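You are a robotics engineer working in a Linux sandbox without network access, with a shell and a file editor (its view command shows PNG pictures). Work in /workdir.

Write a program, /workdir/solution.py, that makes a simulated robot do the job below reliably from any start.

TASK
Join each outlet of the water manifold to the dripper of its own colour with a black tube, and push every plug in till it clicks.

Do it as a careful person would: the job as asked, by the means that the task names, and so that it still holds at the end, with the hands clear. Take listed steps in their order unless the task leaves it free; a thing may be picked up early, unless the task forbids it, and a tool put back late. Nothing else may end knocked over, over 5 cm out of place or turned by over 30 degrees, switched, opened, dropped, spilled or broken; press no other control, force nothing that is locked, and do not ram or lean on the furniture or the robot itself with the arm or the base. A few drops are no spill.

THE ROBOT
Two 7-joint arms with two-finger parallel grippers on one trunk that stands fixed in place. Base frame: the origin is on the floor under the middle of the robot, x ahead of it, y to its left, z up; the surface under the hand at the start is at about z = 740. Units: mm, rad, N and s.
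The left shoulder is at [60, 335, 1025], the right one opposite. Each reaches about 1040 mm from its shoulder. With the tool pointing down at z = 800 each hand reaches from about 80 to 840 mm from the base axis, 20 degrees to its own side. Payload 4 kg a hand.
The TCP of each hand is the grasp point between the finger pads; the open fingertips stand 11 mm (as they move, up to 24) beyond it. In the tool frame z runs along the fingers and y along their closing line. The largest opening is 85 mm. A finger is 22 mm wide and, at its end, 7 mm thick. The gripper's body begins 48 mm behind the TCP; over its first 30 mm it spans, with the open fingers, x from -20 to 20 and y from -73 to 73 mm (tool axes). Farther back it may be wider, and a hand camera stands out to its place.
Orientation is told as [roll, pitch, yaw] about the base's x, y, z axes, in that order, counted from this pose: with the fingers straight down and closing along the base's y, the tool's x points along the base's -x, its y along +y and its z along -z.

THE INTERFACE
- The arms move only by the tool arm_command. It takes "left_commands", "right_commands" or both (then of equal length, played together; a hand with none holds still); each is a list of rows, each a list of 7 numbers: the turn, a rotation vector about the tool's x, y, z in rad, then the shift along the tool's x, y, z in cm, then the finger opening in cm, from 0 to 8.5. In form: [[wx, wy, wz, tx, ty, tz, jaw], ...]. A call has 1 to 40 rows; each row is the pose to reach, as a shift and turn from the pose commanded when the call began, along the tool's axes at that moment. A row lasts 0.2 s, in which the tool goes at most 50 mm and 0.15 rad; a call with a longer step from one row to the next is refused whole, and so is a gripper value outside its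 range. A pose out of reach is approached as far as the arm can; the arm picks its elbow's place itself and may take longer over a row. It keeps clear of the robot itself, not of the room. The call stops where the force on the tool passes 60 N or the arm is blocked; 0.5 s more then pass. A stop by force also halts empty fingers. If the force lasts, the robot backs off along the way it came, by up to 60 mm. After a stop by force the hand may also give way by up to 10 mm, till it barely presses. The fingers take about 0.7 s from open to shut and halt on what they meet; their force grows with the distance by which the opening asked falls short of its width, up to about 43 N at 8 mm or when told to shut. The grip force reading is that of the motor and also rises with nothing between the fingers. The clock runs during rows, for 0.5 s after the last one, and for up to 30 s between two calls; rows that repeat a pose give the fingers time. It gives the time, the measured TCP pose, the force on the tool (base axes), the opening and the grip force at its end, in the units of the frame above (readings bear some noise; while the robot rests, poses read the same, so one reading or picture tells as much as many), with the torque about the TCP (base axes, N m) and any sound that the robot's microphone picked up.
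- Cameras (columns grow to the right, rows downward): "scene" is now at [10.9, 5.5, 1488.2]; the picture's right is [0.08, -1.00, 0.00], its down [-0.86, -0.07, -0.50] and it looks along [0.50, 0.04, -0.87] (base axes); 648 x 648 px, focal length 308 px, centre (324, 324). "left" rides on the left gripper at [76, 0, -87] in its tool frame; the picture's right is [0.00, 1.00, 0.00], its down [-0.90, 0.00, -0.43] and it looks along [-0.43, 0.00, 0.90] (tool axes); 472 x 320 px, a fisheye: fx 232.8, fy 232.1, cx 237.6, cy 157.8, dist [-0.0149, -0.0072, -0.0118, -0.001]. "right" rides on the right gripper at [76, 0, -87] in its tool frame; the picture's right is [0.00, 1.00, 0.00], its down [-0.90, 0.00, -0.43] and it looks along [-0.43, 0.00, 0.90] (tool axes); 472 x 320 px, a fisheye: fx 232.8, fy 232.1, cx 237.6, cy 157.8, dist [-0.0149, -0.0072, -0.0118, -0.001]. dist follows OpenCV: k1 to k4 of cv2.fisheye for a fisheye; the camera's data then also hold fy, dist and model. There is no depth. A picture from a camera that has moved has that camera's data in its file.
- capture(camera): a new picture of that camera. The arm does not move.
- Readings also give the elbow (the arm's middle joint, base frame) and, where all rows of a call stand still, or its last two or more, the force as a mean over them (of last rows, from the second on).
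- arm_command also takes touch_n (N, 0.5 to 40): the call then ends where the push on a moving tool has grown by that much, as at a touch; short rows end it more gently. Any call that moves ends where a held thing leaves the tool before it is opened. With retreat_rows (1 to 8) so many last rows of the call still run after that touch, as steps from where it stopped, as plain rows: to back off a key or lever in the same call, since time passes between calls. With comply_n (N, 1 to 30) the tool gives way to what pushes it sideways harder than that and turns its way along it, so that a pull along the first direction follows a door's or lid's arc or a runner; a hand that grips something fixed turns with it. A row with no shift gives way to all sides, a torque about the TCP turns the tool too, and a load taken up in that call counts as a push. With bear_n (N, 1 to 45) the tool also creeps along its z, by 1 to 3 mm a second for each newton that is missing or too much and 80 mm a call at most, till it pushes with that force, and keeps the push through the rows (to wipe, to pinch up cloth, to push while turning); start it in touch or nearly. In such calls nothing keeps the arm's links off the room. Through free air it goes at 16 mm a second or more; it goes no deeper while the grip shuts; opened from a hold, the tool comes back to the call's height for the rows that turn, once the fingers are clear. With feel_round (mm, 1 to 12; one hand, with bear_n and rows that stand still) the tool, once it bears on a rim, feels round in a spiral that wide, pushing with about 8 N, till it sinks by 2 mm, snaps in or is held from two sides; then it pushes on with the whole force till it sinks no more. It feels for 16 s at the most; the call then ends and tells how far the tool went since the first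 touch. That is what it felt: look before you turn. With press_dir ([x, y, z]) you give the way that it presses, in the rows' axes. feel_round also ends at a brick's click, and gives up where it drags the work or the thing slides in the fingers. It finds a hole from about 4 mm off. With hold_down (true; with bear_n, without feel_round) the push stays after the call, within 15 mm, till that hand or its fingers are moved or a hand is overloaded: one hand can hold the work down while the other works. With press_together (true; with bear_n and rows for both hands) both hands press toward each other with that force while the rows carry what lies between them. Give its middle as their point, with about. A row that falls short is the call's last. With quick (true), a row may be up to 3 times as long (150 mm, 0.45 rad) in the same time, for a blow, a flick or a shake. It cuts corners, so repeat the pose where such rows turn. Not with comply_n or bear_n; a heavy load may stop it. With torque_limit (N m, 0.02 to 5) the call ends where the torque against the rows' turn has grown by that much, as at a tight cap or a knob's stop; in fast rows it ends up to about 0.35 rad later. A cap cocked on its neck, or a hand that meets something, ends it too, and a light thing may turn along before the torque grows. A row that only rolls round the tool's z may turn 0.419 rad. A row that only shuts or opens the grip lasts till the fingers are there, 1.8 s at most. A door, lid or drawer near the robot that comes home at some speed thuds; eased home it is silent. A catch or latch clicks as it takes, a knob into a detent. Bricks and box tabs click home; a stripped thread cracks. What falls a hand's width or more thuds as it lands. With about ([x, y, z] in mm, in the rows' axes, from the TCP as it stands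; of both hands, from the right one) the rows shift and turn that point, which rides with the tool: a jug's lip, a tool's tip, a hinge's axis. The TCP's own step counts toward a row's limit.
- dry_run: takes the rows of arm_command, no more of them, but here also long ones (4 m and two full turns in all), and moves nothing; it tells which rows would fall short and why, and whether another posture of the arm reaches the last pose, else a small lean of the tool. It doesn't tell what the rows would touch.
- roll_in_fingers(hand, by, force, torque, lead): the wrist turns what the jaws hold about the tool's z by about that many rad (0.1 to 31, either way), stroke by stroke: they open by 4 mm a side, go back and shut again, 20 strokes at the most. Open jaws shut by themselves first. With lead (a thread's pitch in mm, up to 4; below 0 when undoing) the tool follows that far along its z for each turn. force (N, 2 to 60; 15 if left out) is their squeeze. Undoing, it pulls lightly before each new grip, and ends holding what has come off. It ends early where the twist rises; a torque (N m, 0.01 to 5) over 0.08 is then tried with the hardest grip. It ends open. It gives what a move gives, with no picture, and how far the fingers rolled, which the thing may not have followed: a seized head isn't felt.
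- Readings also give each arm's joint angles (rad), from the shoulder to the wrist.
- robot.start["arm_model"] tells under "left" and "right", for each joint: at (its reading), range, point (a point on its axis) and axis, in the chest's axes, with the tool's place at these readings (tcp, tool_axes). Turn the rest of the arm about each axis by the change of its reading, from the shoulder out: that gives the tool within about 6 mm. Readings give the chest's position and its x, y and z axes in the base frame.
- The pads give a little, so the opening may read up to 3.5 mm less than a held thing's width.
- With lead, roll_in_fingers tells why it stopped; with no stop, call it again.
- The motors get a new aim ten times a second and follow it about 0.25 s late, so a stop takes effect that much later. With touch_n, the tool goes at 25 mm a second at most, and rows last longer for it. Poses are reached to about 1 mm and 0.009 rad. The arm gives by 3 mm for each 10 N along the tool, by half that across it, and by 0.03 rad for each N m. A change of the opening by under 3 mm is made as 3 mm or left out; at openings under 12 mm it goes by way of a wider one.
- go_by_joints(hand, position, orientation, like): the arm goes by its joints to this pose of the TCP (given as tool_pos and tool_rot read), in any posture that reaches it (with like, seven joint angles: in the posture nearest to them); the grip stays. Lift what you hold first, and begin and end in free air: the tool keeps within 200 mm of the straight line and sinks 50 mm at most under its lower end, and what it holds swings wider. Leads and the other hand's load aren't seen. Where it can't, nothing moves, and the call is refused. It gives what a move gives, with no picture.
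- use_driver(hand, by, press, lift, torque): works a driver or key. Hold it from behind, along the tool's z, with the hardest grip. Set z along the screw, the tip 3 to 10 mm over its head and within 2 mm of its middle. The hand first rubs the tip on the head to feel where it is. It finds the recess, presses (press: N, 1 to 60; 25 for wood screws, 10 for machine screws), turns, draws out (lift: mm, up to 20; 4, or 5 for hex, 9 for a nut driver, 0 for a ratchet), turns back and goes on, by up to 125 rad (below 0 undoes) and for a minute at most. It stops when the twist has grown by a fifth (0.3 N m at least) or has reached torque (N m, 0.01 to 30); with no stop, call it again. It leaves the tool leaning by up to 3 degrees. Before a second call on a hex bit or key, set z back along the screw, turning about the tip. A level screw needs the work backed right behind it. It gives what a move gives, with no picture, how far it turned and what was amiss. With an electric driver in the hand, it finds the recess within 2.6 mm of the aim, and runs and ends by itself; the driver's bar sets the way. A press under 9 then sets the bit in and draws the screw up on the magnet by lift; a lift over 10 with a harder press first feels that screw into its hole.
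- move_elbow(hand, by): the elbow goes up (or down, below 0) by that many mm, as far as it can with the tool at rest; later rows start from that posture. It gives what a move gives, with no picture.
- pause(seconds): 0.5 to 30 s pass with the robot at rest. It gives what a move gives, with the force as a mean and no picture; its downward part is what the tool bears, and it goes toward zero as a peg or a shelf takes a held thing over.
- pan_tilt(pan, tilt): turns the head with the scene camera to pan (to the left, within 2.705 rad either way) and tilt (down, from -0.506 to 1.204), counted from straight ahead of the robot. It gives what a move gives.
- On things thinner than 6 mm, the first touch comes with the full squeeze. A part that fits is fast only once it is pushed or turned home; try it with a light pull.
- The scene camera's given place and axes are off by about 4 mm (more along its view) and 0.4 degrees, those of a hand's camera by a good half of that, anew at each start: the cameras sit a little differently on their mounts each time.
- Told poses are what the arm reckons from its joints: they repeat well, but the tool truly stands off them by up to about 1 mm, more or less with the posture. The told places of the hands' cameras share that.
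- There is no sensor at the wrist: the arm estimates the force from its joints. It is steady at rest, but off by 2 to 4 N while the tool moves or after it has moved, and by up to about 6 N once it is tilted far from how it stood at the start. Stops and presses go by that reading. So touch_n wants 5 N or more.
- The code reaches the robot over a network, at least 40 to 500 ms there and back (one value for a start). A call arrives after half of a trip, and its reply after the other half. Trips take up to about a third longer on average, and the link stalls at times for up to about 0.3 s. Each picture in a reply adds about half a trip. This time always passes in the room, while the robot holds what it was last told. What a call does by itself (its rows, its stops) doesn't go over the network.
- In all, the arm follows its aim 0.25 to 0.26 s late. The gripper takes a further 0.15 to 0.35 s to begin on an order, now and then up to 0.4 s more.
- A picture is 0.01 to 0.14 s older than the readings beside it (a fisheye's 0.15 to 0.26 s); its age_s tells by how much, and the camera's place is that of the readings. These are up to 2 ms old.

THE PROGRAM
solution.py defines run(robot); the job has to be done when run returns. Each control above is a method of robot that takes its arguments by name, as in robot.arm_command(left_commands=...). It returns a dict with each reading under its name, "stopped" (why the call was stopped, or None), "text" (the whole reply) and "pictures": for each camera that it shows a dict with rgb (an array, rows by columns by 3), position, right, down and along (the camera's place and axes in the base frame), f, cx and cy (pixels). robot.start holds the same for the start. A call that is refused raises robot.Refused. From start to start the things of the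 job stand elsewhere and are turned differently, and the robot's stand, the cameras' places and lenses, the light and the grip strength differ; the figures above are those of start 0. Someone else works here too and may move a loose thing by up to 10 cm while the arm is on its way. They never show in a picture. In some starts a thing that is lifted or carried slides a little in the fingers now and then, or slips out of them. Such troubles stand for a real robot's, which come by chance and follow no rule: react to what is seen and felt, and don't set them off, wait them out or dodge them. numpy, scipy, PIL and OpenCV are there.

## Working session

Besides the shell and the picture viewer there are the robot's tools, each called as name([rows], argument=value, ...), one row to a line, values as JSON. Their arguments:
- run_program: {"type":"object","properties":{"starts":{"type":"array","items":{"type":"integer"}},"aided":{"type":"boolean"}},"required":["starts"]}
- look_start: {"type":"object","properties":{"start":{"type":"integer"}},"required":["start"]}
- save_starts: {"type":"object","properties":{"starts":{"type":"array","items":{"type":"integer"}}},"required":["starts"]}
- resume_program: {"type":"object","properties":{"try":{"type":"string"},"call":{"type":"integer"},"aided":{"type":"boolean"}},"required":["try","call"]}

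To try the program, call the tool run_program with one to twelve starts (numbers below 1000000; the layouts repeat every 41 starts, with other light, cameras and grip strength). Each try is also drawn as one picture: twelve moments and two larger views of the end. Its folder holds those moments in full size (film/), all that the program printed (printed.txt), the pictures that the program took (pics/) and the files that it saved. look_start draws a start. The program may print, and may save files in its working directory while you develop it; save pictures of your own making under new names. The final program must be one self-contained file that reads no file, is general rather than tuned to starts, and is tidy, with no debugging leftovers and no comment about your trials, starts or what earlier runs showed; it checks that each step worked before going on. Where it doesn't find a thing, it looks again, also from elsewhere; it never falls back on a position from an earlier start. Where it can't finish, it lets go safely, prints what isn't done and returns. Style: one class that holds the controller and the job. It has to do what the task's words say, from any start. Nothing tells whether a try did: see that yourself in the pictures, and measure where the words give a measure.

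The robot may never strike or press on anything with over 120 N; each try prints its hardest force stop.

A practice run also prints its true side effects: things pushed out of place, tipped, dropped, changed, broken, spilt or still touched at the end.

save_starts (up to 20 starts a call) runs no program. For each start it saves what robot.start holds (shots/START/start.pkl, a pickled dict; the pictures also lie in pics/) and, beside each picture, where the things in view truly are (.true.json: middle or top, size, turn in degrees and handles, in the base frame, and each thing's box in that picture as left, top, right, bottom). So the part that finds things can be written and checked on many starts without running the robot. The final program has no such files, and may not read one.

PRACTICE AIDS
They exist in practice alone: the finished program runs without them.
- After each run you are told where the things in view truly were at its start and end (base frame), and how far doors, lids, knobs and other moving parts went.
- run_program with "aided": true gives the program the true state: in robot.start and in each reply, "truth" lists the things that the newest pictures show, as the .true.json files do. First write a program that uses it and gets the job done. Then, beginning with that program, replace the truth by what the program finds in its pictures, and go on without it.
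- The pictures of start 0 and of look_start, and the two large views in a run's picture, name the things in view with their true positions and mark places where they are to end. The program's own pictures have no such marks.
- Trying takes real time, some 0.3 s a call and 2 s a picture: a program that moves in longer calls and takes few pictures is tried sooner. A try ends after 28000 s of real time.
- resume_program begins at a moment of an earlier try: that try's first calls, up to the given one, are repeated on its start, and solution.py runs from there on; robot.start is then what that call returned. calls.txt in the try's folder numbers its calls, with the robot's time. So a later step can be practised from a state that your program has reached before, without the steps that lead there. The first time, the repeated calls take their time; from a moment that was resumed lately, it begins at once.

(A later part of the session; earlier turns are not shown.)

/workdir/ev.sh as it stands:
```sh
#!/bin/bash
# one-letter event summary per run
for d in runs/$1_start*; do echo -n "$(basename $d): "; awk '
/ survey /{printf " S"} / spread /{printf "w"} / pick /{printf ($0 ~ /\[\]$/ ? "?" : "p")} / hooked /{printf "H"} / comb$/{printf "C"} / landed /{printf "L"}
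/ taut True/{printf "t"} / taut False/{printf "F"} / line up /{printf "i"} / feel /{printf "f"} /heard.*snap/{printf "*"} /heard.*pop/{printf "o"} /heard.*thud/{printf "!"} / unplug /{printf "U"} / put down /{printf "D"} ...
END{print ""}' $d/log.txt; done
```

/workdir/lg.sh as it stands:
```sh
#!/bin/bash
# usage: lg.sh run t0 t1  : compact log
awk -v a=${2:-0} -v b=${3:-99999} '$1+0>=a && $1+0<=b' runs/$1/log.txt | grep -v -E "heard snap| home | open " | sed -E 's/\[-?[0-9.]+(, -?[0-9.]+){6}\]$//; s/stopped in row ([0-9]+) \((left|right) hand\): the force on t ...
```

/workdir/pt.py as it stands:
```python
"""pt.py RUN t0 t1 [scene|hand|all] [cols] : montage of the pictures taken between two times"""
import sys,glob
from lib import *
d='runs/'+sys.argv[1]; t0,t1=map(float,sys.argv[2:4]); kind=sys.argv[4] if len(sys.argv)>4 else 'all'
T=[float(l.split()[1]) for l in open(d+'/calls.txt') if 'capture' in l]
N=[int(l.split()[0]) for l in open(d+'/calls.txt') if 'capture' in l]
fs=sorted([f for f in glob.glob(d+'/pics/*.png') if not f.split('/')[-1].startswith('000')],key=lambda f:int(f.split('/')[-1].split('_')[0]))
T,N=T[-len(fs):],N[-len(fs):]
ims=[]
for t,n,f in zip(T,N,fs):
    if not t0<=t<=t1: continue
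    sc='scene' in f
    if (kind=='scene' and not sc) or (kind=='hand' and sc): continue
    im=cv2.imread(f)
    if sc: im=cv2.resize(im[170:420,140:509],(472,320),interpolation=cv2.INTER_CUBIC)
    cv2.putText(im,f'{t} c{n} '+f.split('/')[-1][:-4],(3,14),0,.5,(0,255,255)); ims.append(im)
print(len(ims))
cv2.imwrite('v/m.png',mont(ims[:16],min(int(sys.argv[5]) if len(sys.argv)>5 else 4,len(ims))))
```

run_program(starts=[4,9,24,6,3,14,18,8])

```text
start 4: the program ran to its end; ended at 2045 s after 846 calls; force stops 0; side effects: none; picture: runs/029_start4/film.png
truly, at the start (base frame, mm): drip tube middle [482.0, 276.0, 743.0]; tube plug middle [377.0, 289.0, 747.0], turned -85.0 degrees; tube plug middle [380.0, 247.0, 747.0], turned -86.0 degrees; drip tube middle [548.0, 19.0, 757.0]; tube plug middle [476.0, -7.0, 747.0], turned -93.0 degrees; tube plug middle [474.0, -49.0, 747.0], turned -93.0 degrees; drip tube middle [441.0, 33.0, 743.0]; tube plug middle [339.0, 60.0, 747.0], turned -93.0 degrees; tube plug middle [336.0, 18.0, 747.0], turned -93.0 degrees; drip tube middle [557.0, -76.0, 743.0]; tube plug middle [456.0, -104.0, 747.0], turned -62.0 degrees; tube plug middle [476.0, -147.0, 747.0], turned -59.0 degrees; drip tube middle [431.0, -154.0, 743.0]; tube plug middle [328.0, -132.0, 747.0], turned -90.0 degrees; tube plug middle [327.0, -174.0, 747.0], turned -91.0 degrees; drip tube middle [548.0, -467.0, 743.0]
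truly, at the end (base frame, mm): drip tube middle [497.0, -81.0, 803.0]; tube plug middle [615.0, -169.0, 844.0], turned 88.0 degrees; tube plug middle [545.0, -17.0, 774.0], turned 89.0 degrees; drip tube middle [531.0, -154.0, 782.0]; tube plug middle [615.0, -93.0, 844.0], turned 89.0 degrees; tube plug middle [545.0, -245.0, 774.0], turned 91.0 degrees; drip tube middle [502.0, 60.0, 788.0]; tube plug middle [545.0, 135.0, 774.0], turned 89.0 degrees; tube plug middle [615.0, -17.0, 844.0], turned 90.0 degrees; drip tube middle [501.0, 132.0, 780.0]; tube plug middle [545.0, 59.0, 774.0], turned 91.0 degrees; tube plug middle [615.0, 135.0, 844.0], turned 90.0 degrees; drip tube middle [520.0, 19.0, 792.0]; tube plug middle [545.0, -93.0, 774.0], turned 89.0 degrees; tube plug middle [615.0, 59.0, 845.0], turned 95.0 degrees; drip tube middle [490.0, -236.0, 797.0]
time 2044.3 seated 12

start 9: the program ran to its end; ended at 956 s after 450 calls; force stops 0; side effects: none; picture: runs/029_start9/film.png
truly, at the start (base frame, mm): drip tube middle [495.0, 140.0, 743.0]; tube plug middle [419.0, 210.0, 747.0], turned -124.0 degrees; tube plug middle [395.0, 176.0, 747.0], turned -125.0 degrees; drip tube middle [589.0, 70.0, 760.0]; tube plug middle [524.0, 81.0, 747.0], turned -85.0 degrees; tube plug middle [528.0, 39.0, 747.0], turned -85.0 degrees; drip tube middle [609.0, -35.0, 743.0]; tube plug middle [505.0, -10.0, 747.0], turned -83.0 degrees; tube plug middle [510.0, -52.0, 747.0], turned -83.0 degrees; drip tube middle [611.0, -139.0, 743.0]; tube plug middle [507.0, -116.0, 747.0], turned -84.0 degrees; tube plug middle [512.0, -158.0, 747.0], turned -84.0 degrees; drip tube middle [610.0, -344.0, 774.0]; tube plug middle [516.0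, -312.0, 747.0], turned -94.0 degrees; tube plug middle [514.0, -354.0, 747.0], turned -94.0 degrees; drip tube middle [483.0, -305.0, 743.0]
truly, at the end (base frame, mm): drip tube middle [545.0, -200.0, 784.0]; tube plug middle [595.0, -295.0, 774.0], turned 89.0 degrees; tube plug middle [665.0, -143.0, 844.0], turned 89.0 degrees; drip tube middle [596.0, -264.0, 836.0]; tube plug middle [595.0, -219.0, 774.0], turned 90.0 degrees; tube plug middle [665.0, -295.0, 844.0], turned -93.0 degrees; drip tube middle [548.0, 84.0, 787.0]; tube plug middle [595.0, 9.0, 774.0], turned 89.0 degrees; tube plug middle [665.0, 85.0, 844.0], turned 90.0 degrees; drip tube middle [545.0, -44.0, 788.0]; tube plug middle [595.0, -143.0, 774.0], turned 90.0 degrees; tube plug middle [665.0, 9.0, 844.0], turned 90.0 degrees; drip tube middle [538.0, -1.0, 817.0]; tube plug middle [665.0, -67.0, 844.0], turned 92.0 degrees; tube plug middle [595.0, 85.0, 774.0], turned 94.0 degrees; drip tube middle [542.0, -164.0, 792.0]
time 955.6 seated 12

start 24: the program ran to its end; ended at 1006 s after 499 calls; force stops 1, the hardest at 82 N; side effects: none; picture: runs/029_start24/film.png
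truly, at the start (base frame, mm): drip tube middle [397.0, 356.0, 743.0]; tube plug middle [292.0, 363.0, 747.0], turned -82.0 degrees; tube plug middle [297.0, 321.0, 747.0], turned -82.0 degrees; drip tube middle [453.0, 161.0, 743.0]; tube plug middle [363.0, 215.0, 747.0], turned -109.0 degrees; tube plug middle [349.0, 176.0, 747.0], turned -109.0 degrees; drip tube middle [495.0, 90.0, 743.0]; tube plug middle [395.0, 122.0, 747.0], turned -96.0 degrees; tube plug middle [391.0, 80.0, 747.0], turned -96.0 degrees; drip tube middle [411.0, -15.0, 743.0]; tube plug middle [328.0, 50.0, 747.0], turned -117.0 degrees; tube plug middle [309.0, 13.0, 747.0], turned -117.0 degrees; drip tube middle [497.0, -99.0, 743.0]; tube plug middle [399.0, -60.0, 747.0], turned -100.0 degrees; tube plug middle [393.0, -98.0, 747.0], turned -103.0 degrees; drip tube middle [388.0, -233.0, 743.0]
truly, at the end (base frame, mm): drip tube middle [441.0, -47.0, 792.0]; tube plug middle [492.0, -144.0, 774.0], turned 88.0 degrees; tube plug middle [565.0, 7.0, 844.0], turned 90.0 degrees; drip tube middle [445.0, 136.0, 787.0]; tube plug middle [565.0, 83.0, 844.0], turned 89.0 degrees; tube plug middle [495.0, 235.0, 774.0], turned 91.0 degrees; drip tube middle [444.0, -16.0, 790.0]; tube plug middle [565.0, -69.0, 844.0], turned 89.0 degrees; tube plug middle [495.0, 83.0, 774.0], turned 91.0 degrees; drip tube middle [449.0, 222.0, 779.0]; tube plug middle [565.0, 235.0, 844.0], turned 90.0 degrees; tube plug middle [495.0, 159.0, 774.0], turned 90.0 degrees; drip tube middle [469.0, -135.0, 774.0]; tube plug middle [495.0, -69.0, 774.0], turned 90.0 degrees; tube plug middle [562.0, -145.0, 844.0], turned 91.0 degrees; drip tube middle [441.0, 102.0, 795.0]
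time 1005.7 seated 12

start 6: the program ran to its end; ended at 852 s after 412 calls; force stops 0; side effects: none; picture: runs/029_start6/film.png
truly, at the start (base frame, mm): drip tube middle [474.0, 237.0, 743.0]; tube plug middle [369.0, 248.0, 747.0], turned -85.0 degrees; tube plug middle [373.0, 206.0, 747.0], turned -85.0 degrees; drip tube middle [452.0, 29.0, 743.0]; tube plug middle [366.0, 92.0, 747.0], turned -115.0 degrees; tube plug middle [349.0, 54.0, 747.0], turned -115.0 degrees; drip tube middle [459.0, -73.0, 743.0]; tube plug middle [354.0, -57.0, 747.0], turned -87.0 degrees; tube plug middle [357.0, -99.0, 747.0], turned -87.0 degrees; drip tube middle [492.0, -159.0, 743.0]; tube plug middle [387.0, -155.0, 747.0], turned -80.0 degrees; tube plug middle [394.0, -197.0, 747.0], turned -80.0 degrees; drip tube middle [396.0, -259.0, 743.0]; tube plug middle [291.0, -246.0, 747.0], turned -85.0 degrees; tube plug middle [294.0, -288.0, 747.0], turned -85.0 degrees; drip tube middle [478.0, -443.0, 743.0]
truly, at the end (base frame, mm): drip tube middle [445.0, -4.0, 787.0]; tube plug middle [495.0, 85.0, 773.0], turned 89.0 degrees; tube plug middle [565.0, -67.0, 844.0], turned 90.0 degrees; drip tube middle [445.0, 79.0, 787.0]; tube plug middle [495.0, 9.0, 774.0], turned 89.0 degrees; tube plug middle [565.0, 85.0, 844.0], turned 89.0 degrees; drip tube middle [448.0, -45.0, 781.0]; tube plug middle [495.0, -143.0, 774.0], turned 90.0 degrees; tube plug middle [565.0, 9.0, 843.0], turned 90.0 degrees; drip tube middle [442.0, -198.0, 790.0]; tube plug middle [495.0, -295.0, 774.0], turned 88.0 degrees; tube plug middle [565.0, -143.0, 843.0], turned 90.0 degrees; drip tube middle [439.0, -285.0, 797.0]; tube plug middle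 [565.0, -295.0, 844.0], turned 90.0 degrees; tube plug middle [495.0, -219.0, 774.0], turned 91.0 degrees; drip tube middle [441.0, -164.0, 795.0]
time 851.8 seated 12

start 3: the program ran to its end; ended at 1146 s after 494 calls; force stops 0; side effects: none; picture: runs/029_start3/film.png
truly, at the start (base frame, mm): drip tube middle [677.0, 328.0, 743.0]; tube plug middle [574.0, 351.0, 747.0], turned -91.0 degrees; tube plug middle [574.0, 309.0, 747.0], turned -91.0 degrees; drip tube middle [539.0, 253.0, 743.0]; tube plug middle [435.0, 236.0, 747.0], turned -69.0 degrees; tube plug middle [450.0, 197.0, 747.0], turned -69.0 degrees; drip tube middle [639.0, 91.0, 743.0]; tube plug middle [536.0, 115.0, 747.0], turned -91.0 degrees; tube plug middle [535.0, 73.0, 747.0], turned -91.0 degrees; drip tube middle [623.0, -25.0, 743.0]; tube plug middle [532.0, 28.0, 747.0], turned -109.0 degrees; tube plug middle [519.0, -11.0, 747.0], turned -109.0 degrees; drip tube middle [605.0, -112.0, 757.0]; tube plug middle [560.0, -85.0, 747.0], turned -94.0 degrees; tube plug middle [557.0, -126.0, 747.0], turned -93.0 degrees; drip tube middle [618.0, -177.0, 743.0]
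truly, at the end (base frame, mm): drip tube middle [601.0, 95.0, 781.0]; tube plug middle [715.0, 159.0, 844.0], turned 90.0 degrees; tube plug middle [645.0, 7.0, 774.0], turned 90.0 degrees; drip tube middle [589.0, 225.0, 796.0]; tube plug middle [645.0, 159.0, 774.0], turned 89.0 degrees; tube plug middle [715.0, 235.0, 844.0], turned 90.0 degrees; drip tube middle [594.0, -15.0, 788.0]; tube plug middle [715.0, -69.0, 844.0], turned 89.0 degrees; tube plug middle [645.0, 83.0, 774.0], turned 90.0 degrees; drip tube middle [604.0, 157.0, 781.0]; tube plug middle [645.0, 235.0, 774.0], turned 90.0 degrees; tube plug middle [715.0, 83.0, 844.0], turned 90.0 degrees; drip tube middle [614.0, -139.0, 777.0]; tube plug middle [645.0, -69.0, 774.0], turned -90.0 degrees; tube plug middle [715.0, -145.0, 844.0], turned 90.0 degrees; drip tube middle [590.0, -52.0, 797.0]
time 1146.1 seated 12

start 14: the program ran to its end; ended at 977 s after 475 calls; force stops 0; side effects: none; picture: runs/029_start14/film.png
truly, at the start (base frame, mm): drip tube middle [648.0, 484.0, 743.0]; tube plug middle [548.0, 452.0, 747.0], turned -61.0 degrees; tube plug middle [569.0, 415.0, 747.0], turned -61.0 degrees; drip tube middle [564.0, 260.0, 743.0]; tube plug middle [458.0, 265.0, 747.0], turned -81.0 degrees; tube plug middle [465.0, 224.0, 747.0], turned -81.0 degrees; drip tube middle [670.0, 169.0, 743.0]; tube plug middle [570.0, 190.0, 747.0], turned -77.0 degrees; tube plug middle [579.0, 149.0, 747.0], turned -77.0 degrees; drip tube middle [667.0, 44.0, 743.0]; tube plug middle [575.0, 91.0, 747.0], turned -105.0 degrees; tube plug middle [564.0, 51.0, 747.0], turned -105.0 degrees; drip tube middle [633.0, -67.0, 745.0]; tube plug middle [553.0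, -69.0, 747.0], turned -85.0 degrees; tube plug middle [557.0, -110.0, 747.0], turned -85.0 degrees; drip tube middle [576.0, -265.0, 743.0]
truly, at the end (base frame, mm): drip tube middle [592.0, 154.0, 791.0]; tube plug middle [645.0, 57.0, 774.0], turned 90.0 degrees; tube plug middle [715.0, 209.0, 844.0], turned 89.0 degrees; drip tube middle [598.0, 271.0, 779.0]; tube plug middle [645.0, 209.0, 774.0], turned 90.0 degrees; drip tube middle [630.0, 201.0, 779.0]; tube plug middle [645.0, 285.0, 774.0], turned 90.0 degrees; tube plug middle [715.0, 133.0, 844.0], turned 89.0 degrees; drip tube middle [594.0, 34.0, 789.0]; tube plug middle [715.0, -19.0, 844.0], turned 90.0 degrees; tube plug middle [645.0, 133.0, 774.0], turned 91.0 degrees; drip tube middle [600.0, -81.0, 787.0]; tube plug middle [714.0, -95.0, 844.0], turned 89.0 degrees; tube plug middle [645.0, -19.0, 774.0], turned 90.0 degrees; drip tube middle [591.0, 1.0, 793.0]; tube plug middle [645.0, -95.0, 774.0], turned 89.0 degrees
time 977.2 seated 12

start 18: the program ran to its end; ended at 1254 s after 596 calls; force stops 0; side effects: none; picture: runs/029_start18/film.png
truly, at the start (base frame, mm): drip tube middle [675.0, 269.0, 743.0]; tube plug middle [570.0, 272.0, 747.0], turned -80.0 degrees; tube plug middle [577.0, 231.0, 747.0], turned -80.0 degrees; drip tube middle [610.0, 98.0, 745.0]; tube plug middle [523.0, 124.0, 747.0], turned -93.0 degrees; tube plug middle [520.0, 83.0, 747.0], turned -93.0 degrees; drip tube middle [576.0, 21.0, 743.0]; tube plug middle [472.0, 7.0, 747.0], turned -71.0 degrees; tube plug middle [486.0, -32.0, 747.0], turned -71.0 degrees; drip tube middle [613.0, -108.0, 743.0]; tube plug middle [512.0, -78.0, 747.0], turned -95.0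 degrees; tube plug middle [508.0, -120.0, 747.0], turned -95.0 degrees; drip tube middle [640.0, -177.0, 743.0]; tube plug middle [535.0, -184.0, 747.0], turned -75.0 degrees; tube plug middle [545.0, -225.0, 747.0], turned -75.0 degrees; drip tube middle [585.0, -302.0, 743.0]
truly, at the end (base frame, mm): drip tube middle [588.0, -235.0, 800.0]; tube plug middle [715.0, -245.0, 844.0], turned 90.0 degrees; tube plug middle [645.0, -169.0, 774.0], turned 90.0 degrees; drip tube middle [597.0, 117.0, 785.0]; tube plug middle [645.0, 59.0, 774.0], turned 90.0 degrees; tube plug middle [715.0, 135.0, 844.0], turned 90.0 degrees; drip tube middle [601.0, -4.0, 781.0]; tube plug middle [715.0, 59.0, 844.0], turned 90.0 degrees; tube plug middle [645.0, -93.0, 774.0], turned 90.0 degrees; drip tube middle [597.0, 47.0, 783.0]; tube plug middle [645.0, 135.0, 774.0], turned 90.0 degrees; tube plug middle [715.0, -17.0, 843.0], turned 89.0 degrees; drip tube middle [597.0, -157.0, 787.0]; tube plug middle [645.0, -245.0, 774.0], turned 90.0 degrees; tube plug middle [715.0, -93.0, 844.0], turned 89.0 degrees; drip tube middle [594.0, -106.0, 789.0]
time 1253.7 seated 12

start 8: the program ran to its end; ended at 1466 s after 688 calls; force stops 0; side effects: none; picture: runs/029_start8/film.png
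truly, at the start (base frame, mm): drip tube middle [457.0, 176.0, 743.0]; tube plug middle [353.0, 160.0, 747.0], turned -69.0 degrees; tube plug middle [368.0, 120.0, 747.0], turned -69.0 degrees; drip tube middle [507.0, 35.0, 743.0]; tube plug middle [417.0, 45.0, 747.0], turned -89.0 degrees; tube plug middle [418.0, 3.0, 747.0], turned -89.0 degrees; drip tube middle [548.0, -101.0, 743.0]; tube plug middle [450.0, -61.0, 747.0], turned -101.0 degrees; tube plug middle [442.0, -103.0, 747.0], turned -101.0 degrees; drip tube middle [426.0, -218.0, 747.0]; tube plug middle [349.0, -150.0, 748.0], turned 40.0 degrees; tube plug middle [339.0, -173.0, 749.0], turned 69.0 degrees; drip tube middle [444.0, -249.0, 745.0]; tube plug middle [344.0, -244.0, 747.0], turned -81.0 degrees; tube plug middle [339.0, -267.0, 747.0], turned -89.0 degrees; drip tube middle [482.0, -402.0, 743.0]
truly, at the end (base frame, mm): drip tube middle [499.0, -197.0, 779.0]; tube plug middle [545.0, -295.0, 774.0], turned 89.0 degrees; tube plug middle [615.0, -143.0, 844.0], turned 89.0 degrees; drip tube middle [492.0, 65.0, 791.0]; tube plug middle [545.0, 9.0, 774.0], turned 90.0 degrees; tube plug middle [615.0, 85.0, 844.0], turned 90.0 degrees; drip tube middle [499.0, -44.0, 780.0]; tube plug middle [545.0, -143.0, 774.0], turned 89.0 degrees; tube plug middle [615.0, 9.0, 844.0], turned 91.0 degrees; drip tube middle [498.0, -5.0, 790.0]; tube plug middle [615.0, -67.0, 844.0], turned -90.0 degrees; tube plug middle [545.0, 85.0, 774.0], turned -90.0 degrees; drip tube middle [496.0, -157.0, 783.0]; tube plug middle [545.0, -67.0, 774.0], turned 90.0 degrees; tube plug middle [615.0, -219.0, 843.0], turned 89.0 degrees; drip tube middle [489.0, -285.0, 798.0]
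time 1465.8 seated 12
```

```bash
cd /workdir && sed -i 's#/ feel /{printf "f"}#/ feel -/{printf "<"} / feel 45/{printf "B"} / feel 14/{printf "f"}#' ev.sh && ./ev.sh 029; ./lg.sh 029_start24 0 2000 200 | grep -v -E "state|survey|spot|landed|pick|grasp|taut" | head -150
```

```text
029_start14:  SpLpti*i* SpLpti*i* SpLpti*i* SpLptiB<<if<DLpti*i* SpLpti*i* SpLpti*i*
029_start18:  SpLpti*i* SpLpti*i* SpLpti*i* SpLpti*i* Sp SpLpti*i* SwD S? SwD S? Sp SwD S? S? SwHHD SwLpDLpti*i*
029_start24:  SpHLpti*i* SpLpti*i* SpLpti*i* SpLpti*i* SpLpti*i* SpLptiB<B<B<<DLpti*i*
029_start3:  SpLLLLCLLLCLLpti*i* SpLpti*i* SpLpti*i* SpLpti*i* SpLpti*i* SpLpti*i*
029_start4:  SpLpti*i* SpLLLpti*iB<<DUio<HHD! S? SpLpti*iiiUio<DLpti*iiiUio<DLpti*iiiD! SpHLpti*i* SpLpti*i* SpLpti*i* Sp S? SwLLD SpLpti*i*Uio<HLpti*i*
029_start6:  SpLpti*i* SpLpti*i* SpLpti*i* SpLpti*Bi* SpLpti*i* SpLpti*i*
029_start8:  SpLpti*i* SpLpti*Ui<oDLpti<DLpti*iB<* SpLpti*i* SpLpti*i* Sp S? Sp S? S? S? SwLpDLpti*i* SwLLD SpLpti*i* O
029_start9:  SpLpti*i* SpLpti*i* SpLpti*i* SpLLLLCLLpti*i* Sp!Lpti*i* SpLpti*i*
  15.2 place [504.57,44.75,0.0] 46 [9,8,9,9,5,6]
  15.2 edge 230.57 pairs [[(0,4),(1,5)],[(0,2),(1,4)],[(0,0),(1,2)],[(1,0),(0,1)],[(1,1),(0,3)],[(1,3),(0,5)]]
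  53.0   short right [340.57,-99.5,1140.0,0.0,0.0,-1.57] [-1.27,-2.2,-108.1,0.0,-0.01,-0.65] touch@12[4.2,-2.0,-4.4] 
  53.0 hooked -1.0
 135.2   short left [375.67,-26.01,920.11,0.0,0.0,1.57] [-0.37,-9.89,0.39,0.0,0.01,-0.0] touch@22 [-1.1,-2.8,0.2] 
 138.5   gauge left [-5.15,0.0,18.42] -0.01 9.71
 138.5   gauge right [-5.75,0.0,18.59] -0.01 8.84
 138.5 line up left (0,4) [470.96,-65.67,792.01,-0.2,-0.01,0.0]
 148.4   push 3 [1.24,-0.85,0.49,-0.0,-0.0,0.0] [-6.3,0.5,0.9] 14.8
 149.6   push 7 [1.94,-0.35,-0.11,0.0,0.01,-0.0] [-9.3,-0.5,0.3] 14.8
 150.7   push 11 [3.34,0.05,-0.61,0.0,0.01,-0.0] [-13.6,1.5,1.9] 14.8
 151.9   push 15 [4.94,0.05,-0.61,0.01,0.01,0.01] [-16.6,1.7,1.7] 14.8
 153.1   push 19 [5.74,0.35,-0.51,0.01,0.01,-0.0] [-21.6,2.3,1.6] 14.8
 154.2   push 23 [7.04,0.35,-0.91,0.0,-0.0,-0.0] [-24.6,2.9,2.0] 14.8
 155.4   push 27 [7.24,0.45,-0.71,0.0,0.01,-0.01] [-30.5,3.7,2.5] 14.8
 156.7   push 31 [10.34,0.25,-0.51,-0.0,0.01,0.0] [-31.5,3.6,-1.0] 14.8
 169.1   gauge right [-5.82,0.0,18.54] -0.02 17.48
 170.6 line up right (1,5) [540.32,-145.19,862.45,0.0,-0.02,0.0]
 179.2   push 3 [2.38,0.57,0.25,-0.0,-0.0,0.01] [-2.4,-0.5,-0.2] 14.8
 180.3   push 7 [4.28,0.17,-0.45,-0.0,0.0,0.01] [-5.7,-1.8,0.5] 14.8
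 181.5   push 11 [6.18,-0.23,-0.45,0.0,0.01,-0.0] [-8.8,-1.0,1.1] 14.8
 182.7   push 15 [7.88,-0.23,-0.55,0.0,0.0,0.01] [-15.5,-1.6,1.4] 14.8
 183.8   push 19 [11.38,-0.23,-0.35,-0.0,0.01,0.0] [-13.9,-2.5,1.7] 14.8
 265.2   short right [305.81,-163.71,919.97,0.0,0.0,-1.57] [0.39,7.91,0.83,0.01,0.01,0.01] touch@22[0.0,3.4,-0.1] 
 268.0   gauge left [-6.17,0.0,18.78] 0.37 88.02
 268.0   gauge right [-5.05,-0.0,18.92] 0.2 45.27
 269.8   gauge left [-5.05,-0.0,19.63] -0.01 7.23
 269.8   gauge right [-4.7,-0.0,19.19] 0.21 22.95
 269.8 line up left (0,2) [470.65,86.57,793.17,-0.2,-0.01,0.0]
 280.5   push 3 [1.85,-0.28,-0.07,0.0,-0.0,-0.01] [-7.3,0.3,1.0] 14.8
 281.7   push 7 [3.15,0.12,-0.47,-0.0,0.01,0.0] [-10.1,0.5,0.6] 14.8
 282.8   push 11 [4.85,0.32,-1.17,-0.0,0.01,-0.0] [-12.6,0.5,0.6] 14.8
 284.0   push 15 [6.05,0.42,-0.87,0.0,0.01,0.0] [-18.1,1.1,0.9] 14.8
 285.1   push 19 [6.95,0.02,-0.87,0.01,0.01,0.0] [-22.1,1.2,0.3] 14.8
 286.3   push 23 [10.95,0.32,-1.17,0.0,0.0,-0.0] [-19.9,0.7,-0.4] 14.8
 297.8   gauge right [-4.68,-0.0,19.21] 0.01 9.37
 299.3 line up right (1,4) [541.81,-69.19,863.26,0.0,0.01,0.0]
 308.1   push 3 [2.39,-0.53,-0.36,0.0,0.0,0.01] [-1.7,0.0,-0.3] 14.8
 309.3   push 7 [3.69,-0.23,-0.56,-0.0,0.01,-0.0] [-6.3,-1.4,-0.1] 14.8
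 310.5   push 11 [6.19,0.17,-0.86,-0.0,0.01,-0.0] [-9.1,-2.1,0.0] 14.8
 311.6   push 15 [6.89,0.07,-1.16,-0.0,0.0,0.0] [-14.1,-3.1,-1.7] 14.8
 312.8   push 19 [7.89,-0.23,-1.06,-0.0,0.01,0.01] [-19.7,-2.9,0.6] 14.8
 313.9   push 23 [8.09,-0.23,-0.86,-0.0,0.02,0.01] [-25.8,-4.2,1.3] 14.8
 315.1   push 27 [11.69,-0.13,-0.96,0.0,0.01,-0.0] [-27.3,-4.1,2.4] 14.8
 396.0   short right [305.26,-161.26,920.2,0.0,0.0,-1.57] [-0.26,6.26,0.6,-0.0,0.0,-0.0] touch@22[1.4,2.0,0.2] 
 399.6   gauge left [-4.94,0.0,18.51] 0.4 45.28
 399.6   gauge right [-5.03,-0.0,18.28] -0.01 7.92
 401.4   gauge left [-4.96,0.0,18.49] 0.4 41.63
 402.8   gauge left [-4.76,0.0,18.64] 0.01 9.87
 402.8 line up left (0,0) [471.1,238.4,792.31,-0.2,0.01,0.0]
 412.9   push 3 [1.9,-0.41,0.19,0.0,-0.0,-0.0] [-5.0,0.3,1.9] 14.8
 414.1   push 7 [3.2,-0.21,-0.51,0.0,0.01,-0.0] [-9.4,-0.1,1.3] 14.8
 415.3   push 11 [5.6,0.09,-0.41,0.0,0.01,-0.0] [-12.2,0.5,2.7] 14.8
 416.4   push 15 [6.7,0.29,-0.41,0.0,0.01,0.0] [-16.9,0.2,1.4] 14.8
 417.6   push 19 [11.1,0.19,-0.51,0.0,0.01,0.0] [-15.4,0.4,0.0] 14.8
 429.3   gauge right [-4.61,-0.0,18.61] 0.05 29.85
 431.0   gauge right [-4.87,-0.0,18.4] 0.02 19.46
 432.5 line up right (1,2) [541.52,82.81,862.5,0.0,0.02,0.0]
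 442.5   push 3 [3.08,0.37,0.6,-0.0,0.01,0.0] [-1.2,-0.1,-0.8] 15.2
 443.6   push 7 [3.58,0.07,0.0,-0.0,0.01,0.01] [-6.3,-0.8,0.1] 15.2
 444.8   push 11 [6.18,-0.03,-0.7,0.0,0.0,-0.01] [-10.3,-3.0,-1.1] 15.2
 446.0   push 15 [6.88,-0.13,-0.6,-0.0,0.0,0.0] [-14.4,-3.8,0.6] 15.2
 447.2   push 19 [7.98,-0.13,-0.8,-0.0,0.01,0.01] [-19.4,-6.0,1.0] 15.2
 448.4   push 23 [11.68,-0.23,-0.7,0.0,0.0,0.01] [-20.0,-3.4,-0.6] 15.2
 529.6   short right [344.86,-79.53,920.23,0.0,0.0,-1.57] [1.04,5.23,0.97,0.0,0.0,0.0] touch@22[0.3,4.0,-1.3] 
 532.3   gauge right [-4.64,-0.0,18.74] -0.0 7.96
 532.3   gauge left [-4.65,-0.0,19.87] 0.02 22.6
 532.3 line up right (0,1) [471.15,154.97,792.35,0.2,-0.0,0.0]
 542.2   push 3 [2.45,0.72,-0.55,-0.0,0.0,-0.0] [-0.8,-0.2,-0.4] 14.8
 543.4   push 7 [3.65,0.92,-0.25,0.0,0.01,-0.0] [-5.0,-0.4,-0.7] 14.8
 544.5   push 11 [4.15,0.72,-0.65,-0.0,0.0,-0.0] [-9.1,-2.1,0.2] 14.8
 545.7   push 15 [6.45,0.22,-1.05,0.0,0.01,0.0] [-11.3,-3.8,0.6] 14.8
 546.9   push 19 [6.85,0.22,-1.15,-0.0,0.0,0.0] [-13.9,-3.0,-0.7] 14.8
 548.0   push 23 [7.85,0.22,-0.65,-0.0,0.01,0.0] [-17.9,-4.1,0.5] 14.8
 549.2   push 27 [8.25,0.02,-0.75,0.0,0.01,0.0] [-21.8,-4.5,1.3] 14.8
 550.3   push 31 [12.75,0.12,-0.85,0.0,0.01,0.0] [-22.0,-2.0,0.6] 14.8
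 562.5   gauge left [-4.59,-0.0,19.91] -0.02 7.49
 563.9 line up left (1,0) [540.71,234.81,863.81,0.0,-0.02,0.0]
 572.6   push 3 [1.49,-0.43,-0.21,0.0,0.0,-0.0] [-5.5,1.0,0.6] 14.8
 573.7   push 7 [2.59,0.07,-0.61,0.0,0.01,-0.0] [-11.1,2.0,0.6] 14.8
 574.9   push 11 [4.99,0.57,-0.81,-0.0,0.01,0.0] [-13.3,1.4,-0.3] 14.8
 576.0   push 15 [5.49,0.27,-0.91,0.0,0.01,0.0] [-20.7,1.7,1.9] 14.8
 577.2   push 19 [6.39,0.37,-1.11,-0.0,0.01,-0.0] [-27.3,2.7,1.3] 14.8
 578.4   push 23 [10.19,0.17,-1.01,0.0,0.01,0.0] [-27.4,1.8,-1.5] 14.8
 656.7   short left [296.95,120.43,920.15,0.0,-0.0,1.57] [0.75,-7.43,-0.25,0.0,0.0,-0.0] touch@22 [-1.4,-3.6,-1.3] 
 660.2   gauge right [-4.92,-0.0,18.11] -0.0 9.8
 660.2   gauge left [-4.07,-0.0,19.52] -0.01 6.71
 660.2 line up right (0,3) [471.2,3.09,791.74,0.2,-0.0,0.0]
 670.1   push 3 [2.3,0.7,0.06,-0.0,0.0,-0.0] [-2.9,-0.4,0.1] 14.8
 671.3   push 7 [3.2,0.7,-0.34,-0.0,0.01,0.0] [-7.6,-0.5,1.6] 14.8
 672.5   push 11 [4.4,0.4,-0.64,-0.0,0.01,0.0] [-11.1,-1.1,-0.3] 14.8
 673.6   push 15 [6.4,-0.0,-0.44,-0.0,0.01,0.0] [-15.5,-2.4,1.6] 14.8
 674.8   push 19 [6.8,0.1,-0.34,-0.0,0.01,0.01] [-19.3,-3.1,1.1] 14.8
 676.0   push 23 [7.9,0.1,-0.34,0.0,0.01,0.0] [-23.4,-3.4,1.8] 14.8
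 677.1   push 27 [7.9,0.2,-0.44,-0.0,0.01,0.0] [-29.4,-3.8,2.5] 14.8
 678.3   push 31 [12.3,0.1,-0.54,0.0,0.0,-0.0] [-27.6,-1.6,0.5] 14.8
 690.4   gauge left [-4.03,-0.0,19.55] -0.01 6.52
 691.9 line up left (1,1) [541.68,158.81,863.52,0.0,-0.01,0.0]
 700.7   push 3 [1.62,-0.13,-0.12,0.0,-0.0,0.0] [-6.9,-0.5,0.6] 15.2
 701.9   push 7 [3.02,-0.03,-0.62,0.0,0.01,0.0] [-12.3,0.7,0.9] 15.2
 703.1   push 11 [5.02,0.27,-0.72,0.0,0.01,-0.0] [-13.8,0.9,-0.2] 15.2
 704.2   push 15 [6.12,0.47,-0.72,0.0,0.01,-0.0] [-20.4,1.9,1.0] 15.2
 705.4   push 19 [7.02,0.17,-1.22,0.0,0.0,-0.01] [-24.4,2.8,-0.1] 15.2
 706.5   push 23 [10.32,0.17,-1.02,0.0,0.01,0.0] [-27.0,3.1,-0.6] 15.2
 782.4   short right [286.67,51.1,920.09,0.0,0.0,-1.57] [0.33,8.8,0.41,0.0,0.0,0.0] touch@22[0.4,1.4,0.1] 
 786.7   gauge right [-4.75,0.0,18.44] 0.03 15.3
 786.7   gauge left [-5.38,0.0,21.06] -0.13 6.8
 786.7 line up right (0,5) [472.14,-149.0,792.19,0.2,0.03,0.0]
 796.6   push 3 [2.06,0.09,0.61,0.0,0.0,0.0] [-3.0,-0.8,-0.1] 15.6
 797.7   push 7 [3.86,0.09,-0.09,0.0,0.01,0.0] [-6.6,-1.1,0.2] 15.6
 798.9   push 11 [5.66,0.49,-0.49,-0.01,0.0,-0.0] [-11.8,-1.2,1.2] 15.6
 800.1   push 15 [6.66,0.09,-0.19,0.0,0.01,0.0] [-15.7,-0.1,1.0] 15.6
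 801.2   push 19 [7.36,-0.01,-0.69,-0.0,0.01,0.01] [-21.2,-1.0,2.9] 15.6
 802.4   push 23 [8.76,0.09,-0.49,0.0,0.01,0.0] [-25.9,-1.1,3.3] 15.6
 803.5   push 27 [9.26,0.29,-0.59,-0.01,0.01,0.0] [-30.4,-1.5,2.5] 15.6
 804.7   push 31 [10.16,-0.01,-0.49,0.0,0.01,0.0] [-34.7,-2.2,2.1] 15.6
 805.9   push 35 [10.76,-0.01,-0.49,0.0,0.0,0.01] [-40.5,-2.1,1.4] 15.2
 807.0   push 39 [11.06,-0.01,-0.39,-0.0,0.02,0.01] [-45.4,-3.0,1.6] 15.2
 808.2   push 43 [10.96,0.19,-0.39,0.0,0.02,-0.01] [-46.4,-4.3,1.2] 15.2
 809.4   push 47 [11.06,0.29,-0.29,0.0,0.02,-0.01] [-47.2,-3.9,0.7] 15.2
 811.5   feel 45 [10.86,0.19,-0.49,0.0,0.01,-0.01] [-46.3,-4.0,-0.1] None
 813.7   feel 2 [9.16,0.19,-1.19,0.01,-0.06,-0.0] [-1.0,6.1,-10.5] None
 815.8   feel -10 [7.66,0.19,-0.89,0.01,-0.07,-0.01] [10.7,7.1,-14.6] None
 820.7   push 3 [1.18,-1.38,5.07,-0.01,-0.01,0.0] [2.6,3.3,-0.5] 14.8
 821.9   push 7 [1.38,-1.18,5.07,-0.01,0.0,0.0] [-5.2,-0.4,6.8] 14.8
 823.0   push 11 [1.68,-1.08,4.37,-0.01,0.01,0.0] [-11.5,-2.0,8.7] 14.8
 824.2   push 15 [1.78,-1.08,4.17,-0.0,0.01,0.0] [-18.2,-3.0,10.4] 14.8
 825.3   push 19 [1.98,-0.88,3.57,0.0,0.01,-0.0] [-24.1,-3.1,10.0] 14.8
 826.5   push 23 [3.08,-0.68,2.67,-0.0,0.02,0.0] [-28.4,-3.1,8.9] 14.8
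 827.7   push 27 [4.68,-0.68,2.17,0.0,0.02,0.0] [-32.5,-3.4,8.1] 14.8
 828.8   push 31 [7.08,-0.38,1.67,-0.0,0.01,-0.0] [-33.5,-1.3,4.4] 14.8
 830.0   push 35 [9.48,-0.18,1.37,0.0,0.01,-0.0] [-35.8,-2.0,5.1] 14.8
 831.1   push 39 [10.48,0.02,1.07,-0.01,0.01,0.0] [-40.7,-3.6,5.3] 14.8
 832.3   push 43 [10.78,-0.08,1.17,-0.0,0.01,-0.0] [-43.5,-3.5,4.1] 14.8
 833.5   push 47 [10.88,-0.08,1.17,0.0,0.02,-0.01] [-45.4,-4.3,4.5] 14.8
 835.6   feel 45 [10.88,-0.08,1.17,0.0,0.02,-0.01] [-45.4,-4.6,4.3] None
 837.8   feel 2 [9.58,0.02,0.57,0.01,-0.05,-0.01] [-1.1,2.0,-0.5] None
 840.0   feel -10 [9.08,-0.08,0.57,0.01,-0.07,-0.01] [10.3,4.8,-3.5] None
 845.0   push 3 [0.98,-0.98,3.67,0.0,-0.0,-0.0] [3.3,0.0,-0.1] 14.8
 846.1   push 7 [1.08,-1.08,3.87,-0.01,0.0,0.0] [-1.8,-1.1,5.0] 14.8
 847.3   push 11 [1.08,-0.98,3.67,-0.0,0.0,0.0] [-8.7,-3.2,8.6] 14.8
 848.5   push 15 [1.28,-0.98,3.77,-0.0,0.01,0.0] [-15.4,-4.0,9.0] 14.8
 849.6   push 19 [1.58,-0.98,3.77,-0.0,0.02,0.0] [-21.4,-5.1,11.0] 14.8
 850.8   push 23 [1.88,-0.68,3.17,0.0,0.02,0.0] [-28.0,-4.3,10.2] 14.8
 852.0   push 27 [3.18,-0.68,2.87,-0.01,0.01,0.0] [-31.3,-3.2,7.6] 14.8
 853.1   push 31 [5.58,-0.58,1.97,-0.0,0.01,0.0] [-34.2,-2.4,6.2] 14.8
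 854.3   push 35 [7.78,-0.38,1.57,0.0,0.01,-0.0] [-35.1,-3.1,5.5] 14.8
 855.5   push 39 [10.28,-0.28,1.17,0.0,0.01,0.0] [-36.5,-4.1,4.2] 14.8
 856.6   push 43 [10.58,-0.28,1.17,0.0,0.01,0.0] [-42.0,-4.8,6.4] 14.8
 857.8   push 47 [10.78,-0.18,1.27,0.0,0.01,-0.0] [-44.8,-5.1,5.1] 14.8
```

View /workdir/runs/029_start24/film.png

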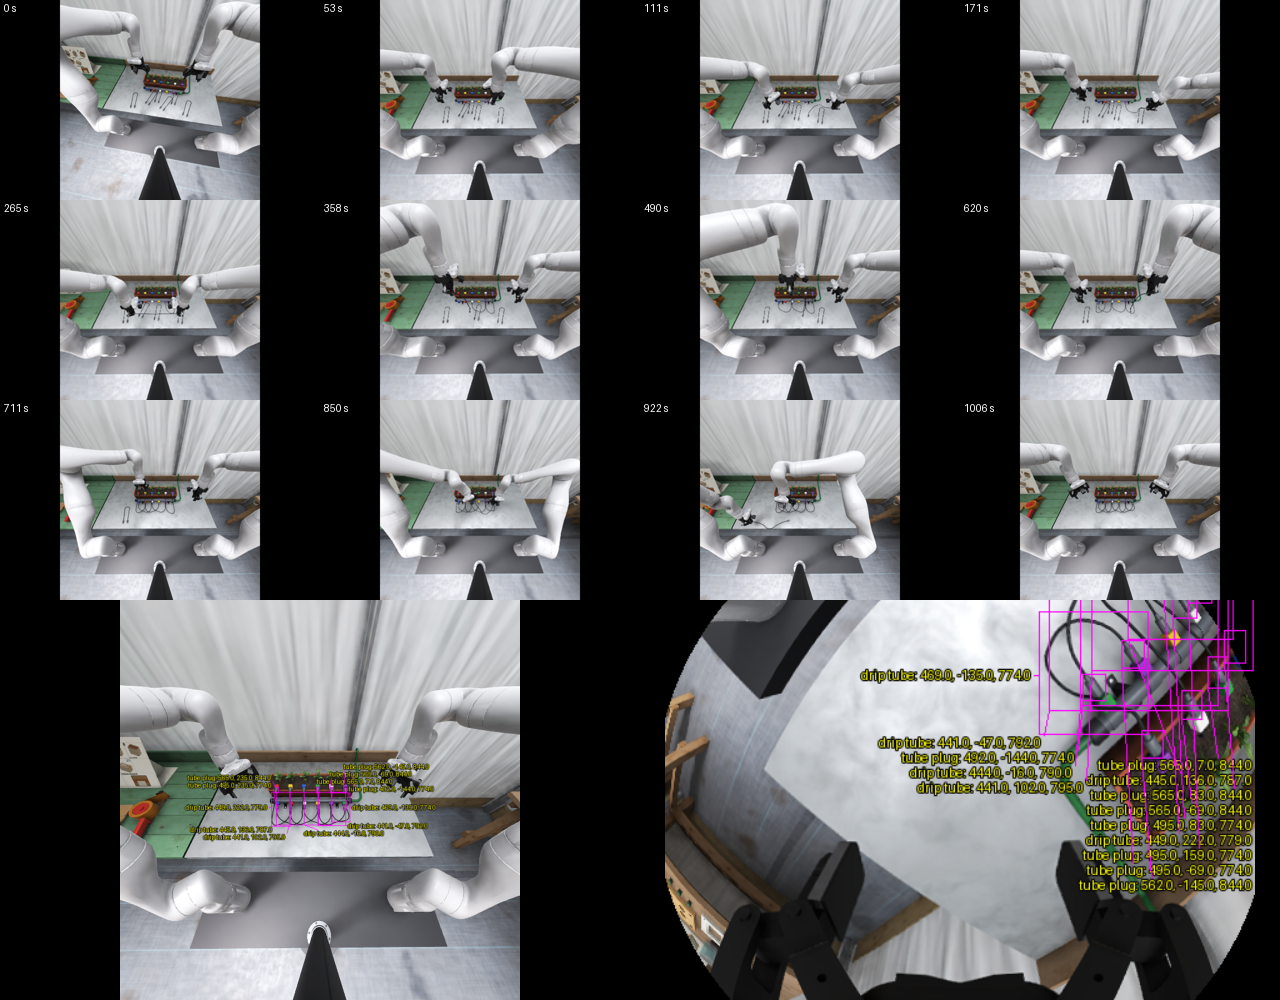

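```bash
cd /workdir && ./lg.sh 029_start24 857 2000 200 | grep -v -E "state|survey|spot|landed|taut"; ls runs/029_start24 runs/029_start24/film; grep -n "heard" runs/029_start24/log.txt | tr '\n' ' '; python3 pt.py 029_start24 860 1010 all 4
```

```text
 857.8   push 47 [10.78,-0.18,1.27,0.0,0.01,-0.0] [-44.8,-5.1,5.1] 14.8
 859.9   feel 45 [11.08,-0.28,1.27,-0.0,0.01,-0.0] [-44.2,-5.6,4.7] None
 862.1   feel 2 [9.88,-0.18,0.87,0.0,-0.04,-0.0] [-2.0,1.8,-0.3] None
 864.3   feel -10 [2.48,-0.88,3.67,0.01,-0.06,-0.01] [-0.7,0.4,-1.8] None
 868.9   push 3 [3.08,-0.08,-0.03,0.0,-0.0,-0.0] [-0.9,-0.4,-1.3] 3.6
 871.1   feel -10 [-7.62,0.62,3.67,0.01,-0.01,-0.0] [8.8,0.0,5.8] None
 874.2   short right [463.9,-148.9,920.0,0.21,-0.03,-0.0] [-2.1,-2.1,-13.4,-0.01,0.02,-0.01] None [18.3,-0.1,-14.8] 
 876.9   short right [364.57,-199.19,900.0,0.0,0.35,-1.57] [93.33,46.49,9.1,0.26,-0.14,0.59] stopped in row 11 (right hand): the arm was blocked; the commanded pose is  [20.1,3.1,-11.7] 
 876.9   short left [364.57,60.81,900.0,0.0,0.35,1.57] [32.03,-1.01,7.7,-0.14,-0.19,-0.51] stopped in row 11 (right hand): the arm was blocked; the commanded pose is  [-1.5,1.4,-1.8] 
 876.9   gauge left [-5.35,0.0,21.09] -0.11 41.58
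 879.2   short right [364.57,-199.19,900.0,0.0,0.35,-2.0] [98.53,41.59,14.7,0.27,0.06,0.37] stopped in row 8 (right hand): the arm was blocked; the commanded pose is n [22.8,5.2,-16.7] 
 879.2   short left [364.57,60.81,900.0,0.0,0.35,2.0] [14.03,-0.31,2.9,-0.06,-0.08,-0.39] stopped in row 8 (right hand): the arm was blocked; the commanded pose is n [-2.1,0.1,-0.3] 
 879.2   gauge left [-5.33,0.0,21.1] -0.09 15.88
 879.2 put down right [463.1,-157.6,914.7,0.27,0.41,-1.63] 3.6
 880.3   short left [340.57,60.5,902.9,-0.06,0.27,1.61] [29.63,0.0,0.2,-0.0,0.0,0.0] stopped in row 3 (right hand): the force on the tool passed its limit at 82 [-1.9,-1.3,-1.1] 
 880.3   short right [340.57,-157.6,914.7,0.27,0.41,-1.63] [118.93,2.0,-0.9,0.06,0.03,-0.02] stopped in row 3 (right hand): the force on the tool passed its limit at 82 [26.2,6.5,-19.9] 
 884.7   short right [459.5,-155.6,785.0,0.33,0.44,-1.65] [-3.3,-1.1,52.3,0.02,-0.0,0.0] touch@3 [3.7,-0.4,0.1] 
 927.3 pick right [304.22,114.46,5.0] [[1.59,0.48,0.01]]
 932.0   grasp [-0.02,0.39,-0.3,0.0,-0.0,0.0] 15.2 [-0.3,-0.6,0.7]
 939.3   short right [276.53,65.09,920.27,-0.0,0.0,-1.57] [0.17,9.91,1.13,0.0,0.0,0.0] touch@22[-0.2,2.3,-0.4] 
 944.4   gauge right [-5.04,-0.0,18.66] -0.0 9.63
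 944.4   gauge left [-5.32,0.0,21.11] -0.13 5.7
 944.4 line up right (0,5) [471.37,-149.02,792.28,0.2,-0.0,0.0]
 955.2   push 3 [2.23,-0.39,-0.18,0.0,0.01,-0.0] [-2.9,-0.6,-1.1] 15.2
 956.4   push 7 [4.13,0.11,-0.68,-0.0,0.01,0.0] [-9.1,-1.7,0.8] 15.2
 957.6   push 11 [5.93,0.11,-0.48,-0.0,0.01,0.0] [-11.2,-1.4,0.3] 15.2
 958.7   push 15 [6.93,-0.09,-0.28,0.0,0.01,0.01] [-15.7,-2.5,1.1] 15.2
 959.9   push 19 [7.43,0.01,-0.38,-0.0,0.01,0.0] [-21.5,-1.9,2.7] 15.2
 961.0   push 23 [8.33,0.11,-0.28,-0.0,0.01,0.0] [-26.8,-1.8,3.4] 15.2
 962.2   push 27 [9.93,0.11,-0.58,-0.0,0.01,-0.0] [-29.9,-3.2,3.0] 15.2
 963.4   push 31 [10.53,0.21,-0.58,-0.0,0.0,0.0] [-33.6,-1.5,0.5] 15.2
 976.0   gauge left [-5.63,0.0,20.88] -0.12 9.7
 977.5 line up left (1,3) [537.98,6.81,864.03,0.0,-0.12,0.0]
 986.3   push 3 [1.92,-0.52,0.17,-0.01,0.0,-0.0] [-5.4,-0.1,-1.1] 14.8
 987.5   push 7 [2.92,0.08,-0.33,0.0,0.01,-0.01] [-8.9,1.4,0.5] 14.8
 988.7   push 11 [5.02,0.28,-0.33,0.0,0.01,0.0] [-14.0,2.6,1.7] 14.8
 989.8   push 15 [6.02,0.48,-0.33,-0.0,0.01,-0.0] [-19.2,3.0,1.6] 14.8
 991.0   push 19 [7.72,0.08,-0.23,0.0,0.01,-0.0] [-22.3,3.8,1.6] 14.8
 992.1   push 23 [10.82,0.18,-0.43,0.0,-0.0,0.0] [-21.4,2.5,2.0] 14.8
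runs/029_start24:
calls.txt
film
film.png
log.txt
pics
printed.txt
solution.py

runs/029_start24/film:
00_0s.png
01_53s.png
02_111s.png
03_171s.png
04_265s.png
05_358s.png
06_490s.png
07_620s.png
08_711s.png
09_850s.png
10_922s.png
11_1006s.png
29: 156.7 heard snap 38: 183.8 heard snap 63: 286.3 heard snap 74: 315.1 heard snap 98: 417.6 heard snap 109: 448.4 heard snap 134: 550.3 heard snap 144: 578.4 heard snap 169: 678.3 heard snap 179: 706.5 heard snap 274: 963.4 heard snap 284: 992.1 heard snap 14
```

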